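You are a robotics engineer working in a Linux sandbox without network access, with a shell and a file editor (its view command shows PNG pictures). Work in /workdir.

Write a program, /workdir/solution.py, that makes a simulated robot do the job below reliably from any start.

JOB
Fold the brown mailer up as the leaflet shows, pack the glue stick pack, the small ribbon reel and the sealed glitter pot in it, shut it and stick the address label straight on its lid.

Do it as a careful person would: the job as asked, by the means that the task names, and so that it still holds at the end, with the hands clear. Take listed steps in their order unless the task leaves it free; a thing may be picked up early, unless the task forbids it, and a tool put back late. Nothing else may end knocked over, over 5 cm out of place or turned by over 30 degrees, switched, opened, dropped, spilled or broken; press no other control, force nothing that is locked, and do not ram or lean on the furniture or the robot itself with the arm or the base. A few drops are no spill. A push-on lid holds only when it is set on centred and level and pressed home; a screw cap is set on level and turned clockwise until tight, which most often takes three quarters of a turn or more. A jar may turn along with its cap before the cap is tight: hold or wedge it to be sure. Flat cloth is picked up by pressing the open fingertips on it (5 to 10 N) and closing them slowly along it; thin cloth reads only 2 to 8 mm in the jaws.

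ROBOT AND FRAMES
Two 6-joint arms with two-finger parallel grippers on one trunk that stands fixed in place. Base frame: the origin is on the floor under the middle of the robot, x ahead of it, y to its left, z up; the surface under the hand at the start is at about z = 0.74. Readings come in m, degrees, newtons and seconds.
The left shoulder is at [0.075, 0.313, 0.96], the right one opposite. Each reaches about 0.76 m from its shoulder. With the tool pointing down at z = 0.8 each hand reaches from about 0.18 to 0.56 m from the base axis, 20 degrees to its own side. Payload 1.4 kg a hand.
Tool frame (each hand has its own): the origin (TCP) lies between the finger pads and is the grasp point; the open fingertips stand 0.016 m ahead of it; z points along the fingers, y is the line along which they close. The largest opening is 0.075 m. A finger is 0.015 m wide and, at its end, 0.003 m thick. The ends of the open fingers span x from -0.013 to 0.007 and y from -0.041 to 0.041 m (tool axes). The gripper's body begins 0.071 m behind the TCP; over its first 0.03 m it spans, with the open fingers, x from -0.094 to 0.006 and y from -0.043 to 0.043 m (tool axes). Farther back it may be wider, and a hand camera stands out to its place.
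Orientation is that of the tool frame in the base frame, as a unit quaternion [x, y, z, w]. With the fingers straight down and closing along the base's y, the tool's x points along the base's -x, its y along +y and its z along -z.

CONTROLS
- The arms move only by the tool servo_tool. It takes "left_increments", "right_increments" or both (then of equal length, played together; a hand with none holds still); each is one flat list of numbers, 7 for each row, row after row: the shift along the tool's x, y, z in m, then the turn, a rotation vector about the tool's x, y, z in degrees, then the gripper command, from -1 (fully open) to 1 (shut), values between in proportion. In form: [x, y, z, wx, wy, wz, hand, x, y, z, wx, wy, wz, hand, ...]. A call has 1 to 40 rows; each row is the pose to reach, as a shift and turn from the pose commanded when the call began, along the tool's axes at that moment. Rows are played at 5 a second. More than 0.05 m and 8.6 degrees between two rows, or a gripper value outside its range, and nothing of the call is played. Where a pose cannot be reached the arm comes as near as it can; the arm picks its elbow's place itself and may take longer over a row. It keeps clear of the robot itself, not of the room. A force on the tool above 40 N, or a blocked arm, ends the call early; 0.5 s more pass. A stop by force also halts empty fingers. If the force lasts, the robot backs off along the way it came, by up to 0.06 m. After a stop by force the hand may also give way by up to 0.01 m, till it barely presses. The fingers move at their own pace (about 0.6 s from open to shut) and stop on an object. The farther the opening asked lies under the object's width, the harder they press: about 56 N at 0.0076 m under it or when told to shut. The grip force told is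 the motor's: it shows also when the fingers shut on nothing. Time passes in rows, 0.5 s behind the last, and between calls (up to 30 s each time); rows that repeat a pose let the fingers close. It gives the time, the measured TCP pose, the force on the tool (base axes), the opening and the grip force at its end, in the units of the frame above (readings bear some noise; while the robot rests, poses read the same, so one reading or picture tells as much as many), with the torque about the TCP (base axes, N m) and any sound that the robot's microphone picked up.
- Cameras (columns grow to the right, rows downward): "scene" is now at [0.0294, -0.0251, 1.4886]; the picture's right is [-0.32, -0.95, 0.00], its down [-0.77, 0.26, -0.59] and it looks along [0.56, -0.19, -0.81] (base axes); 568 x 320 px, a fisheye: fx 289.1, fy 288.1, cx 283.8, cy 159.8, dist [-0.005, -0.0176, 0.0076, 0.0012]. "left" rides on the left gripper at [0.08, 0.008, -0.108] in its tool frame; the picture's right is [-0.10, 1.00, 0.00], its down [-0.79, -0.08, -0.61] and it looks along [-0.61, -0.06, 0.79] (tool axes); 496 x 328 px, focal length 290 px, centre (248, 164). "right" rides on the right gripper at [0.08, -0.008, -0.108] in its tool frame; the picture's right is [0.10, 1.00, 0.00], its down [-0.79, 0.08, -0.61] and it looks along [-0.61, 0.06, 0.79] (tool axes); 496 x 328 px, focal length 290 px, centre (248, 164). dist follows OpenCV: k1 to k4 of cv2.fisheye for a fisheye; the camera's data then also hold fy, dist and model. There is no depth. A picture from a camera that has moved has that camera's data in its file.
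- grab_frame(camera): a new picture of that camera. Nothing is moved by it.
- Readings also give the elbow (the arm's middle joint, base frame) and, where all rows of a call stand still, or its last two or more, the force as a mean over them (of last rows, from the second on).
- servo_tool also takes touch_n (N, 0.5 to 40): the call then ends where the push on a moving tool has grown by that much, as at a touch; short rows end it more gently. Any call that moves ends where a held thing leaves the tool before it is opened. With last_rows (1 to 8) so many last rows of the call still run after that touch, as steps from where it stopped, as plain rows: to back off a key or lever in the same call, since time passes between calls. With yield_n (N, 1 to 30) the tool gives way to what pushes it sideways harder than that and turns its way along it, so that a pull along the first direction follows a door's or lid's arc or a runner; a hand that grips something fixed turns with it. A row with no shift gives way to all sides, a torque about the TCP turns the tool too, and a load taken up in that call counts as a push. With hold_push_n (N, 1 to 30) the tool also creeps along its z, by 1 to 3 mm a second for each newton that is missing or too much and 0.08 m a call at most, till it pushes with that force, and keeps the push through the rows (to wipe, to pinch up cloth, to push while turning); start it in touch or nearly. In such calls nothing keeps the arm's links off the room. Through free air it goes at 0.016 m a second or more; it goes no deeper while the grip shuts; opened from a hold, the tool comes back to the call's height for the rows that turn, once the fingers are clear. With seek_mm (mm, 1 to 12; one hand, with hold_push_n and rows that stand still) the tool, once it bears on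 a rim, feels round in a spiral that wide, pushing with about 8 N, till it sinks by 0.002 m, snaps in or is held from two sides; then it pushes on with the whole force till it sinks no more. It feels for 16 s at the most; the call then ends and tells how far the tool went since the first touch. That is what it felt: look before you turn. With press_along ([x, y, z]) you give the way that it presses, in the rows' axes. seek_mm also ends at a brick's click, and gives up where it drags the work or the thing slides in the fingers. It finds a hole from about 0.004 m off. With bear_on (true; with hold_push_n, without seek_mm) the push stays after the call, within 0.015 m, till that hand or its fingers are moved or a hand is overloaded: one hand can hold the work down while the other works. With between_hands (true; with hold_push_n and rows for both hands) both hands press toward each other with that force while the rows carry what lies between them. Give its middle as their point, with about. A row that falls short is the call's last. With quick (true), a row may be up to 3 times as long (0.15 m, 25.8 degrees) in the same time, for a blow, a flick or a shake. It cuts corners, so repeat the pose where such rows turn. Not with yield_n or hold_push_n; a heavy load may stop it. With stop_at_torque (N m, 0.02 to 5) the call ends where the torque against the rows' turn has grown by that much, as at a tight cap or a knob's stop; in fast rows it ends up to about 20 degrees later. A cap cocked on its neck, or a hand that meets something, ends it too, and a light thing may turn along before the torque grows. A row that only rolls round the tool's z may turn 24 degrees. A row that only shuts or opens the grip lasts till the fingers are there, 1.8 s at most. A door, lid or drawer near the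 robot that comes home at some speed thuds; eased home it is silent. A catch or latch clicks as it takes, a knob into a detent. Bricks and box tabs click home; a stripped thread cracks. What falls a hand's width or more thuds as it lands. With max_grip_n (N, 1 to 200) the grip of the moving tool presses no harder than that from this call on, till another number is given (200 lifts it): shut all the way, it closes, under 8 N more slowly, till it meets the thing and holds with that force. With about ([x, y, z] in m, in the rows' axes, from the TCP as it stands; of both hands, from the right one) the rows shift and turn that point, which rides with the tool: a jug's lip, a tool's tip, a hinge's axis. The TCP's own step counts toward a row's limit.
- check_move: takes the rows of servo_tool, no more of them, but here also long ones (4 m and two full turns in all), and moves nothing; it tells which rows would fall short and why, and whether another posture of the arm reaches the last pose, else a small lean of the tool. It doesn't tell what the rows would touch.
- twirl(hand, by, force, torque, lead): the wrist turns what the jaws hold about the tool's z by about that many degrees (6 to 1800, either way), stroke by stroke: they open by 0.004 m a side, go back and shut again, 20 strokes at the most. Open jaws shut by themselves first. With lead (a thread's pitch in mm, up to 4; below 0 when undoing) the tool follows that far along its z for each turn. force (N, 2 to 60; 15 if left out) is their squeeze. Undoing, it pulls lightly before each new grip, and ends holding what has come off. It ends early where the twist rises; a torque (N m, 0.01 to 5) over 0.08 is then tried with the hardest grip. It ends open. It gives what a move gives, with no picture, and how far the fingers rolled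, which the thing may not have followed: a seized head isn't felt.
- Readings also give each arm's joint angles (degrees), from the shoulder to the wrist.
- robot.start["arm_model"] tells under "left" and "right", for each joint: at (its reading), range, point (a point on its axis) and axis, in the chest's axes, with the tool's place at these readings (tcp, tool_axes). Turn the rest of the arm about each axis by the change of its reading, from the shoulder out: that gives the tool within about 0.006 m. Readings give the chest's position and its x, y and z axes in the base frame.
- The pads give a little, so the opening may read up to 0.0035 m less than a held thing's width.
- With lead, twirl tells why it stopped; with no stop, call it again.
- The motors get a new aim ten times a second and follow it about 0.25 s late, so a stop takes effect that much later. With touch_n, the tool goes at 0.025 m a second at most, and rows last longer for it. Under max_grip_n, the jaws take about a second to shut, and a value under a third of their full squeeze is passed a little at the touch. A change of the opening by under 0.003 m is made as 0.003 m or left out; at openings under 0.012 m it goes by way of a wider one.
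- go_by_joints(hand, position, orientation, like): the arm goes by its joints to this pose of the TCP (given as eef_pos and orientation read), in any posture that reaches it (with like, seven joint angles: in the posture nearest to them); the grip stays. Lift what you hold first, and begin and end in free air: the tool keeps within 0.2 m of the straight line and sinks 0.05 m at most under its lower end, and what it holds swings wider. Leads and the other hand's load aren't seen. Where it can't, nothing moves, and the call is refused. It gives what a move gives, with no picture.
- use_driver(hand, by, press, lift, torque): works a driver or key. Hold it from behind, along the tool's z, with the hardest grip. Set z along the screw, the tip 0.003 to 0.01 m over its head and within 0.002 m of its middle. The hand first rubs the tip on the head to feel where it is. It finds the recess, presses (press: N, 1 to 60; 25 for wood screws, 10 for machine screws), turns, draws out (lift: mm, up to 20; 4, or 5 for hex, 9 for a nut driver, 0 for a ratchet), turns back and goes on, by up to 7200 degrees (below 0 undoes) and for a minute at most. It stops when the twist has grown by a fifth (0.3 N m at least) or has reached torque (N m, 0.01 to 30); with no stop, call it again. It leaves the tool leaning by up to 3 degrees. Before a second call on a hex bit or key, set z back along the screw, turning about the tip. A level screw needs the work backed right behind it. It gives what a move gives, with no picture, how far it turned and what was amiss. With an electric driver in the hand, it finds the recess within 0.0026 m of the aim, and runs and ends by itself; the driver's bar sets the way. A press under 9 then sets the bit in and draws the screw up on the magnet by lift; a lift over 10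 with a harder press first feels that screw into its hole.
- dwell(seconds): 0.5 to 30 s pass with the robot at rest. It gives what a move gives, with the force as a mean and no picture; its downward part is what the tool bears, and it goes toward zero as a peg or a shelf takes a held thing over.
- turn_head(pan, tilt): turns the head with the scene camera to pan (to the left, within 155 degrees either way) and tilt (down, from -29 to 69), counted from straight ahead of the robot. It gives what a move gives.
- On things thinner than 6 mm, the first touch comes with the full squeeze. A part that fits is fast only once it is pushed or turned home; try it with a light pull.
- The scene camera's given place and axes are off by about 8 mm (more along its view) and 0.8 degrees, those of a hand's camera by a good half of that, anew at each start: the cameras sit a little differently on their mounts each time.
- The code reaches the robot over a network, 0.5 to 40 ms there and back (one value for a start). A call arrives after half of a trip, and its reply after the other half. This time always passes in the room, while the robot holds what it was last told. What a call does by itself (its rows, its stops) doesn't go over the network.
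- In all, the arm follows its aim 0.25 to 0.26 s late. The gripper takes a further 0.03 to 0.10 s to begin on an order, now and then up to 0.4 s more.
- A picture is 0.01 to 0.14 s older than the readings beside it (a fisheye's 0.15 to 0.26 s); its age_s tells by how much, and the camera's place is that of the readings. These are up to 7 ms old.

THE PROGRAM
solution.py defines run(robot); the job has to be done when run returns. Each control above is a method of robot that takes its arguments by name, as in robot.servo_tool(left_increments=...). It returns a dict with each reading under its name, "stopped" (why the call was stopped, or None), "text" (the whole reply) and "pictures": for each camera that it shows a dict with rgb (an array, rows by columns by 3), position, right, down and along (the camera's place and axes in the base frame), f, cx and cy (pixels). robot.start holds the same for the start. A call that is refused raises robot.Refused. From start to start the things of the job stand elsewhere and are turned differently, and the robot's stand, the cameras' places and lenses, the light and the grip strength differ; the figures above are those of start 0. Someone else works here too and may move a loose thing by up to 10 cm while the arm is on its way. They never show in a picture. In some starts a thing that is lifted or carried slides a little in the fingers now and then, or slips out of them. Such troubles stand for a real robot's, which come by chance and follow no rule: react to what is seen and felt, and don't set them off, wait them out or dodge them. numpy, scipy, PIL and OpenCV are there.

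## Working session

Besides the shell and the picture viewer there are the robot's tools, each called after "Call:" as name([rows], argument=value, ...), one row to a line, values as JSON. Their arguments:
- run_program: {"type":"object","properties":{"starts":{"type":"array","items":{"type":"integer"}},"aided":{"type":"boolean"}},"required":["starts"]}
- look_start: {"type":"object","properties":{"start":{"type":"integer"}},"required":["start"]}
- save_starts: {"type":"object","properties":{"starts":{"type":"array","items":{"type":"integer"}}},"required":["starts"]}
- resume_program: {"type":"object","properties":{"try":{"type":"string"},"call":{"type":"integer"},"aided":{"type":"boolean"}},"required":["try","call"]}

Start 0 reads:
time_s: 0.0
left_eef_pos: [0.3011, 0.55, 0.9572]
left_orientation: [-0.002, 1.0, 0.008, -0.001]
left_contact_force: [0.5, -0.7, 0.7]
left_moment: [0.02, -0.01, -0.04]
left_grip_width: 0.0751
left_finger_force: 0.0
left_joint angles: [-40.9, 23.4, 0.0, 81.4, 74.6, 90.7, -40.8]
left_elbow: [0.1539, 0.382, 1.2018]
right_eef_pos: [0.2675, -0.0657, 1.0018]
right_orientation: [-0.001, 1.0, 0.003, 0.006]
right_contact_force: [0.8, -0.4, -0.1]
right_moment: [0.01, 0.01, 0.01]
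right_grip_width: 0.0751
right_finger_force: 0.0
right_joint angles: [43.1, 15.4, 0.0, 82.0, 81.9, 90.2, 43.0]
right_elbow: [0.1261, -0.2381, 1.2149]
chest position: [0.0002, 0.0001, 0.9602]
chest axes: [[1.0, 0.0004, 0.0], [-0.0004, 1.0, 0.0], [0.0, 0.0, 1.0]]
head pan, tilt: [-18.4, 53.9]
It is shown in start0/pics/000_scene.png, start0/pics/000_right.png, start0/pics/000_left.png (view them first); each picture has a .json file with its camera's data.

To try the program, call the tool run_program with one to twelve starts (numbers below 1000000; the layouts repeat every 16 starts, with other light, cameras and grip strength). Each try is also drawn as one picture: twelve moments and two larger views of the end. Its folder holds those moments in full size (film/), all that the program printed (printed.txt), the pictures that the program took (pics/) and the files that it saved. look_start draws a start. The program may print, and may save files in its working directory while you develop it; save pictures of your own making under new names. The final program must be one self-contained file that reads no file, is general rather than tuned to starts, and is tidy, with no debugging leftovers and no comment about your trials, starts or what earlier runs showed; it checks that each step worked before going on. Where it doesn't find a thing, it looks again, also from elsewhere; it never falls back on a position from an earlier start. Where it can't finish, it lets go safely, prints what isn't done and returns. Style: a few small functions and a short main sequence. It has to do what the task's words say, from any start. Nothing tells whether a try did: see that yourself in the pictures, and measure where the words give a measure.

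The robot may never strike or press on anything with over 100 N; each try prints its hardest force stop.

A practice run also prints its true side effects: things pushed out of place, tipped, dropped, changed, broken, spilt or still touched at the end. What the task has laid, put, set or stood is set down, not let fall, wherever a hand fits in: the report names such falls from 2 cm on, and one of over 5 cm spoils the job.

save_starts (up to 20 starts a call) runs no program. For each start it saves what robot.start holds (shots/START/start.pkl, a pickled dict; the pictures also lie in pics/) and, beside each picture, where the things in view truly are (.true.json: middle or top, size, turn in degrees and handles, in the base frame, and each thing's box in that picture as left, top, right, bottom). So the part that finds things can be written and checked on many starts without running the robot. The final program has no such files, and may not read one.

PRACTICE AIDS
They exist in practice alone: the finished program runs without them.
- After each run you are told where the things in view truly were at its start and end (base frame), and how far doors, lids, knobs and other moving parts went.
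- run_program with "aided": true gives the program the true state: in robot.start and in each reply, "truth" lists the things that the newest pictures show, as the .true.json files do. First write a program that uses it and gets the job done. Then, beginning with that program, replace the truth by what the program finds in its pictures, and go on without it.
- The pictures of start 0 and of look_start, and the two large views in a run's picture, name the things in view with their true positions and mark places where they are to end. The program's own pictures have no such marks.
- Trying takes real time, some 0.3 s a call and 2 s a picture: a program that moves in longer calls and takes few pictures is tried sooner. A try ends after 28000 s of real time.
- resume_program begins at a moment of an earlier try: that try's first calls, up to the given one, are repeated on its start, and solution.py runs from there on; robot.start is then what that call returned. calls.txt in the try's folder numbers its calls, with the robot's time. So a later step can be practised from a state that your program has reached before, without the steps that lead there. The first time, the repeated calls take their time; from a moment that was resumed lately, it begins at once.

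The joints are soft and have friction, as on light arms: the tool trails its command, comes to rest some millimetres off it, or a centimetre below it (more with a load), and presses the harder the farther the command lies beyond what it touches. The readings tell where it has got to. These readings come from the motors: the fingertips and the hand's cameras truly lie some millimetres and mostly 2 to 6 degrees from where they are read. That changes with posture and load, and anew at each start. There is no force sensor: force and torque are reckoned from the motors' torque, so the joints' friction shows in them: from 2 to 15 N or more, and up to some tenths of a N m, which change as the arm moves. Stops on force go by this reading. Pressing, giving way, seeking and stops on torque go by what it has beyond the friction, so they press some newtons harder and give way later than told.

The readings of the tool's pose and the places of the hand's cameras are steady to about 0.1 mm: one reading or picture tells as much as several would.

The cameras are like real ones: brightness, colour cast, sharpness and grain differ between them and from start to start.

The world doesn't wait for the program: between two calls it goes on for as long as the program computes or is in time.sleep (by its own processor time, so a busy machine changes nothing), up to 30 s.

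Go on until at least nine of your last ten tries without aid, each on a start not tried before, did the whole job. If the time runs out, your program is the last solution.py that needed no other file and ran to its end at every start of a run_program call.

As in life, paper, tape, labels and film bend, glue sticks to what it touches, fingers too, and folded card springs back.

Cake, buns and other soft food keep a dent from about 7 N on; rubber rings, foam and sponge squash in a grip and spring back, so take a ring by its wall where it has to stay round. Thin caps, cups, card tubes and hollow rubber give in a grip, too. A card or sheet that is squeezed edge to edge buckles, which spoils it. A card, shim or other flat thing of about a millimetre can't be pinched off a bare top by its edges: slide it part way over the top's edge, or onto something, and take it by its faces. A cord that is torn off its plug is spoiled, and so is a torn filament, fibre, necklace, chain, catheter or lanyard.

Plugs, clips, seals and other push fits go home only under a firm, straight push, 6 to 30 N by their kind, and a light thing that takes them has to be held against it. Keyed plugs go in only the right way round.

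```bash
cd /workdir; ls -laR . | head -50; for f in start0/pics/*.json; do echo $f; cat $f; echo; done; nproc; free -g; python3 -c "import cv2, scipy, numpy, sys; print(cv2.__version__, scipy.__version__, numpy.__version__, sys.version)"
```

```text
.:
total 16
drwxr-xr-x  4 agent agent 4096 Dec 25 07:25 .
drwxr-xr-x 22 root  root  4096 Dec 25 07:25 ..
drwxr-xr-x  2 agent agent 4096 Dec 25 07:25 pics
drwxr-xr-x  3 agent agent 4096 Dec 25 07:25 start0

./pics:
total 8
drwxr-xr-x 2 agent agent 4096 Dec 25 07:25 .
drwxr-xr-x 4 agent agent 4096 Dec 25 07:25 ..

./start0:
total 12
drwxr-xr-x 3 agent agent 4096 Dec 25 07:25 .
drwxr-xr-x 4 agent agent 4096 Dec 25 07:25 ..
drwxr-xr-x 2 agent agent 4096 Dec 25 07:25 pics

./start0/pics:
total 748
drwxr-xr-x 2 agent agent   4096 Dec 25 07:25 .
drwxr-xr-x 3 agent agent   4096 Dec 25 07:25 ..
-rw-r--r-- 1 agent agent    199 Jan  1  1970 000_left.json
-rw-r--r-- 1 agent agent 217285 Jan  1  1970 000_left.png
-rw-r--r-- 1 agent agent    197 Jan  1  1970 000_right.json
-rw-r--r-- 1 agent agent 238192 Jan  1  1970 000_right.png
-rw-r--r-- 1 agent agent    274 Jan  1  1970 000_scene.json
-rw-r--r-- 1 agent agent 278810 Jan  1  1970 000_scene.png
start0/pics/000_left.json
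{"position": [0.2218, 0.5565, 1.0664], "right": [0.0933, 0.9955, 0.0155], "down": [0.7878, -0.0833, 0.6102], "along": [0.6088, -0.0448, -0.7921], "f": 289.6, "cx": 248.0, "cy": 164.0, "age_s": 0.107}
start0/pics/000_right.json
{"position": [0.1876, -0.0725, 1.1072], "right": [-0.1009, 0.9949, 0.0042], "down": [0.7792, 0.0765, 0.6221], "along": [0.6186, 0.066, -0.783], "f": 289.6, "cx": 248.0, "cy": 164.0, "age_s": 0.111}
start0/pics/000_scene.json
{"position": [0.0294, -0.0251, 1.4886], "right": [-0.3157, -0.9488, 0.0], "down": [-0.7667, 0.2551, -0.5891], "along": [0.559, -0.186, -0.8081], "f": 289.1, "cx": 283.8, "cy": 159.8, "fy": 288.1, "dist": [-0.005, -0.0176, 0.0076, 0.0012], "model": "fisheye", "age_s": 0.153}
2
               total        used        free      shared  buff/cache   available
Mem:               3           0           3           0           0           3
Swap:              0           0           0
4.12.0 1.16.1 2.3.5 3.13.15 (main, Aug  5 2026, 12:25:43) [GCC 15.3.0]
```

View /workdir/start0/pics/000_scene.png

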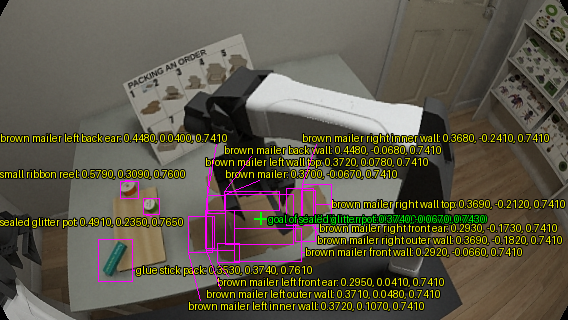

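View /workdir/start0/pics/000_right.png

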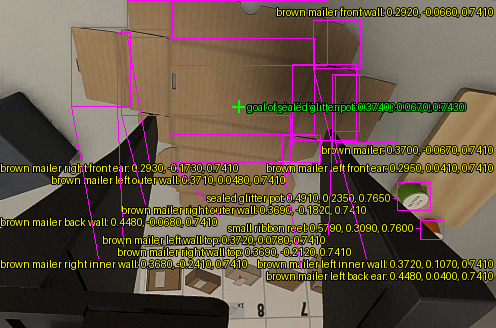

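View /workdir/start0/pics/000_left.png

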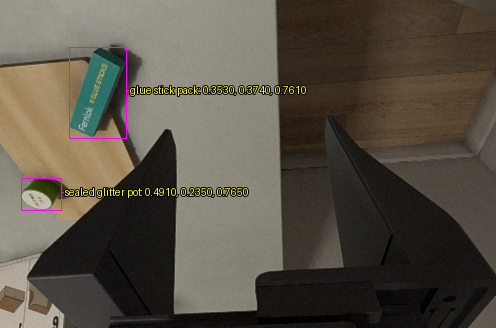

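Call:
save_starts(starts=[0,1,2,3,4,5,6,7,8,9,10,11,12,13,14,15])

```text
shots/0: start.pkl, pics/000_scene.true.json, pics/000_right.true.json, pics/000_left.true.json
shots/1: start.pkl, pics/000_scene.true.json, pics/000_right.true.json, pics/000_left.true.json
shots/2: start.pkl, pics/000_scene.true.json, pics/000_right.true.json, pics/000_left.true.json
shots/3: start.pkl, pics/000_scene.true.json, pics/000_right.true.json, pics/000_left.true.json
shots/4: start.pkl, pics/000_scene.true.json, pics/000_right.true.json, pics/000_left.true.json
shots/5: start.pkl, pics/000_scene.true.json, pics/000_right.true.json, pics/000_left.true.json
shots/6: start.pkl, pics/000_scene.true.json, pics/000_right.true.json, pics/000_left.true.json
shots/7: start.pkl, pics/000_scene.true.json, pics/000_right.true.json, pics/000_left.true.json
shots/8: start.pkl, pics/000_scene.true.json, pics/000_right.true.json, pics/000_left.true.json
shots/9: start.pkl, pics/000_scene.true.json, pics/000_right.true.json, pics/000_left.true.json
shots/10: start.pkl, pics/000_scene.true.json, pics/000_right.true.json, pics/000_left.true.json
shots/11: start.pkl, pics/000_scene.true.json, pics/000_right.true.json, pics/000_left.true.json
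shots/12: start.pkl, pics/000_scene.true.json, pics/000_right.true.json, pics/000_left.true.json
shots/13: start.pkl, pics/000_scene.true.json, pics/000_right.true.json, pics/000_left.true.json
shots/14: start.pkl, pics/000_scene.true.json, pics/000_right.true.json, pics/000_left.true.json
shots/15: start.pkl, pics/000_scene.true.json, pics/000_right.true.json, pics/000_left.true.json
```

Call:
look_start(start=1)

```text
time_s: 0.0
left_eef_pos: [0.2834, 0.4342, 1.0173]
left_orientation: [0.0, 1.0, 0.008, 0.002]
left_contact_force: [0.3, 0.9, 0.0]
left_moment: [0.01, 0.01, 0.01]
left_grip_width: 0.0749
left_finger_force: 0.0
left_joint angles: [-26.3, 5.8, 0.0, 89.9, 83.6, 90.7, -26.2]
left_elbow: [0.102, 0.321, 1.2228]
right_eef_pos: [0.2387, -0.4906, 1.0072]
right_orientation: [-0.001, 1.0, -0.01, 0.002]
right_contact_force: [0.0, 0.7, -0.1]
right_moment: [-0.02, 0.02, -0.03]
right_grip_width: 0.0749
right_finger_force: 0.0
right_joint angles: [-40.1, 4.0, 0.0, 94.2, 80.9, 90.7, -40.2]
right_elbow: [0.089, -0.3251, 1.2229]
chest position: [-0.0, -0.0, 0.96]
chest axes: [[1.0, 0.0, 0.0], [0.0, 1.0, 0.0], [0.0, 0.0, 1.0]]
head pan, tilt: [-6.7, 68.8]
pictures: runs/002_start1/pics/000_scene.png, runs/002_start1/pics/000_right.png, runs/002_start1/pics/000_left.png
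```

```bash
cd /workdir; ls shots/0 shots/0/pics; cat shots/0/pics/000_scene.true.json; python3 -c "
import pickle
d=pickle.load(open('shots/0/start.pkl','rb'))
for k,v in d.items():
    if k=='pictures':
        for c,p in v.items(): print(c,{a:(b if a!='rgb' else b.shape) for a,b in p.items()})
    else: print(k,':',v)
"
```

```text
shots/0:
pics
start.pkl

shots/0/pics:
000_left.json
000_left.png
000_left.true.json
000_right.json
000_right.png
000_right.true.json
000_scene.json
000_scene.png
000_scene.true.json
{"time_s": 0.0, "things": [{"name": "brown mailer", "centre": [0.37, -0.067, 0.741], "size": [0.176, 0.103, 0.003], "yaw": -91.0, "tilt": 0, "foot_top_z": [0.74, 0.743], "box": [225, 194, 293, 244]}, {"name": "glue stick pack", "centre": [0.353, 0.374, 0.761], "size": [0.104, 0.028, 0.018], "yaw": 141.0, "tilt": 0, "foot_top_z": [0.752, 0.77], "box": [98, 239, 132, 281]}, {"name": "brown mailer inside", "top": [0.374, -0.067, 0.743], "size": [0.132, 0.076], "yaw": -91.0}, {"name": "small ribbon reel", "centre": [0.579, 0.309, 0.76], "size": [0.054, 0.054, 0.024], "yaw": 126.0, "tilt": 18, "foot_top_z": [0.737, 0.783], "box": [120, 181, 138, 198]}, {"name": "sealed glitter pot", "centre": [0.491, 0.235, 0.765], "size": [0.04, 0.04, 0.026], "yaw": 174.0, "tilt": 0, "foot_top_z": [0.752, 0.778], "box": [143, 198, 159, 214]}, {"name": "brown mailer front wall", "centre": [0.292, -0.066, 0.741], "moves": "turns", "axis": [0.01, 1.0, 0.0], "pivot": [0.319, -0.066, 0.741], "now": 0.0, "shut_open": [90.0, 0.0], "box": [234, 228, 301, 261]}, {"name": "brown mailer left front ear", "centre": [0.295, 0.041, 0.741], "handles": [[0.299, 0.058, 0.741]], "moves": "turns", "axis": [1.0, -0.01, 0.0], "pivot": [0.292, 0.019, 0.741], "now": -0.0, "shut_open": [90.0, 0.0], "box":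 [217, 243, 239, 262]}, {"name": "brown mailer right front ear", "centre": [0.293, -0.173, 0.741], "handles": [[0.296, -0.19, 0.741]], "moves": "turns", "axis": [-1.0, 0.01, 0.0], "pivot": [0.291, -0.151, 0.741], "now": -0.0, "shut_open": [90.0, 0.0], "box": [295, 221, 315, 241]}, {"name": "brown mailer left outer wall", "centre": [0.371, 0.048, 0.741], "moves": "turns", "axis": [1.0, -0.01, 0.0], "pivot": [0.371, 0.022, 0.741], "now": -0.0, "shut_open": [90.0, 0.0], "box": [206, 210, 234, 250]}, {"name": "brown mailer right outer wall", "centre": [0.369, -0.182, 0.741], "moves": "turns", "axis": [-1.0, 0.01, 0.0], "pivot": [0.369, -0.155, 0.741], "now": -0.0, "shut_open": [90.0, 0.0], "box": [286, 188, 313, 225]}, {"name": "brown mailer left wall top", "centre": [0.372, 0.078, 0.741], "moves": "turns", "axis": [1.0, -0.01, 0.0], "pivot": [0.371, 0.075, 0.741], "now": -0.0, "shut_open": [90.0, 0.0], "box": [205, 216, 214, 248]}, {"name": "brown mailer right wall top", "centre": [0.369, -0.212, 0.741], "moves": "turns", "axis": [-1.0, 0.01, 0.0], "pivot": [0.369, -0.208, 0.741], "now": -0.0, "shut_open": [90.0, 0.0], "box": [301, 190, 315, 218]}, {"name": "brown mailer back wall", "centre": [0.448, -0.068, 0.741], "moves": "turns", "axis": [-0.01, -1.0, 0.0], "pivot": [0.422, -0.067, 0.741], "now": -0.0, "shut_open": [90.0, 0.0], "box": [224, 191, 279, 210]}, {"name": "brown mailer left inner wall", "centre": [0.372, 0.107, 0.741], "handles": [[0.372, 0.125, 0.741]], "moves": "turns", "axis": [1.0, -0.01, 0.0], "pivot": [0.372, 0.081, 0.741], "now": -0.0, "shut_open": [90.0, 0.0], "box": [188, 216, 212, 252]}, {"name": "brown mailer right inner wall", "centre": [0.368, -0.241, 0.741], "handles": [[0.368, -0.259, 0.741]], "moves": "turns", "axis": [-1.0, 0.01, 0.0], "pivot":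 [0.369, -0.215, 0.741], "now": -0.0, "shut_open": [90.0, 0.0], "box": [302, 184, 331, 218]}, {"name": "brown mailer left back ear", "centre": [0.448, 0.04, 0.741], "handles": [[0.444, 0.057, 0.741]], "moves": "turns", "axis": [1.0, -0.01, 0.0], "pivot": [0.45, 0.017, 0.741], "now": 0.0, "shut_open": [90.0, 0.0], "box": [207, 195, 225, 213]}]}stopped : None
text : time_s: 0.0
left_eef_pos: [0.3011, 0.55, 0.9572]
left_orientation: [-0.002, 1.0, 0.008, -0.001]
left_contact_force: [0.5, -0.7, 0.7]
left_moment: [0.02, -0.01, -0.04]
left_grip_width: 0.0751
left_finger_force: 0.0
left_joint angles: [-40.9, 23.4, 0.0, 81.4, 74.6, 90.7, -40.8]
left_elbow: [0.1539, 0.382, 1.2018]
right_eef_pos: [0.2675, -0.0657, 1.0018]
right_orientation: [-0.001, 1.0, 0.003, 0.006]
right_contact_force: [0.8, -0.4, -0.1]
right_moment: [0.01, 0.01, 0.01]
right_grip_width: 0.0751
right_finger_force: 0.0
right_joint angles: [43.1, 15.4, 0.0, 82.0, 81.9, 90.2, 43.0]
right_elbow: [0.1261, -0.2381, 1.2149]
chest position: [0.0002, 0.0001, 0.9602]
chest axes: [[1.0, 0.0004, 0.0], [-0.0004, 1.0, 0.0], [0.0, 0.0, 1.0]]
head pan, tilt: [-18.4, 53.9]
time_s : 0.0
left_eef_pos : [0.3011, 0.55, 0.9572]
left_orientation : [-0.002, 1.0, 0.008, -0.001]
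left_contact_force : [0.5, -0.7, 0.7]
left_moment : [0.02, -0.01, -0.04]
left_grip_width : 0.0751
left_finger_force : 0.0
left_joint angles : [-40.9, 23.4, 0.0, 81.4, 74.6, 90.7, -40.8]
left_elbow : [0.1539, 0.382, 1.2018]
right_eef_pos : [0.2675, -0.0657, 1.0018]
right_orientation : [-0.001, 1.0, 0.003, 0.006]
right_contact_force : [0.8, -0.4, -0.1]
right_moment : [0.01, 0.01, 0.01]
right_grip_width : 0.0751
right_finger_force : 0.0
right_joint angles : [43.1, 15.4, 0.0, 82.0, 81.9, 90.2, 43.0]
right_elbow : [0.1261, -0.2381, 1.2149]
chest position : [0.0002, 0.0001, 0.9602]
chest axes : [[1.0, 0.0004, 0.0], [-0.0004, 1.0, 0.0], [0.0, 0.0, 1.0]]
head pan, tilt : [-18.4, 53.9]
scene {'position': array([ 0.0294, -0.0251,  1.4886]), 'right': array([-0.3157, -0.9488,  0.    ]), 'down': array([-0.7667,  0.2551, -0.5891]), 'along': array([ 0.559 , -0.186 , -0.8081]), 'f': 289.1, 'cx': 283.8, 'cy': 159.8, 'fy': 288.1, 'dist': array([-0.005 , -0.0176,  0.0076,  0.0012]), 'model': 'fisheye', 'age_s': 0.153, 'rgb': (320, 568, 3)}
right {'position': array([ 0.1876, -0.0725,  1.1072]), 'right': array([-0.1009,  0.9949,  0.0042]), 'down': array([0.7792, 0.0765, 0.6221]), 'along': array([ 0.6186,  0.066 , -0.783 ]), 'f': 289.6, 'cx': 248.0, 'cy': 164.0, 'age_s': 0.111, 'rgb': (328, 496, 3)}
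left {'position': array([0.2218, 0.5565, 1.0664]), 'right': array([0.0933, 0.9955, 0.0155]), 'down': array([ 0.7878, -0.0833,  0.6102]), 'along': array([ 0.6088, -0.0448, -0.7921]), 'f': 289.6, 'cx': 248.0, 'cy': 164.0, 'age_s': 0.107, 'rgb': (328, 496, 3)}
arm_model : {'left': {'at': [-40.94, 23.43, 0.0, 81.37, 74.65, 90.71, -40.79], 'range': [[-148.0, 173.0], [-88.0, 118.0], [0.0, 0.0], [2.0, 175.0], [-88.0, 88.0], [2.0, 178.0], [-118.0, 118.0]], 'point': [[0.06, 0.3, -0.0409], [0.0751, 0.3131, 0.0], [0.0751, 0.3131, 0.0], [0.1544, 0.3819, 0.2422], [0.345, 0.5471, 0.2376], [0.3753, 0.5735, 0.164], [0.3454, 0.5482, 0.1283]], 'axis': [[0.0, 0.0, -1.0], [-0.6552, 0.7554, 0.0], [0.0, 0.0, 0.0], [-0.6552, 0.7554, 0.0], [-0.6552, 0.7554, 0.0], [0.7554, 0.6552, 0.0096], [0.0009, -0.0157, 0.9999]], 'slides': [False, False, False, False, False, False, False], 'tcp': [0.3013, 0.5501, -0.0026], 'tool_axes': [[-1.0, -0.0027, 0.0009], [-0.0027, 0.9999, 0.0157], [-0.0009, 0.0157, -0.9999]]}, 'right': {'at': [43.09, 15.4, 0.0, 81.96, 81.93, 90.22, 42.98], 'range': [[-148.0, 173.0], [-88.0, 118.0], [0.0, 0.0], [2.0, 175.0], [-88.0, 88.0], [2.0, 178.0], [-118.0, 118.0]], 'point': [[0.06, -0.3, -0.0409], [0.0746, -0.2863, 0.0], [0.0746, -0.2863, 0.0], [0.1258, -0.2384, 0.2545], [0.3088, -0.0672, 0.2826], [0.3384, -0.0396, 0.2091], [0.3099, -0.0664, 0.1733]], 'axis': [[0.0, 0.0, 1.0], [-0.6832, 0.7302, 0.0], [0.0, 0.0, 0.0], [-0.6832, 0.7302, 0.0], [-0.6832, 0.7302, 0.0], [-0.7302, -0.6832, -0.0123], [0.0117, 0.0056, -0.9999]], 'slides': [False, False, False, False, False, False, False], 'tcp': [0.2675, -0.0657, 0.0418], 'tool_axes': [[-0.9999, -0.002, -0.0117], [-0.0021, 1.0, 0.0055], [0.0117, 0.0056, -0.9999]]}}
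```

```bash
cd /workdir; mkdir -p v; python3 -c "
import cv2, numpy as np
ims=[cv2.imread(f'shots/{i}/pics/000_scene.png') for i in range(16)]
for k in range(2):
    m=np.vstack([np.hstack(ims[k*8+2*r:k*8+2*r+2]) for r in range(4)])
    cv2.imwrite(f'v/m{k}.png',m)
"
```

```text
(no output)
```

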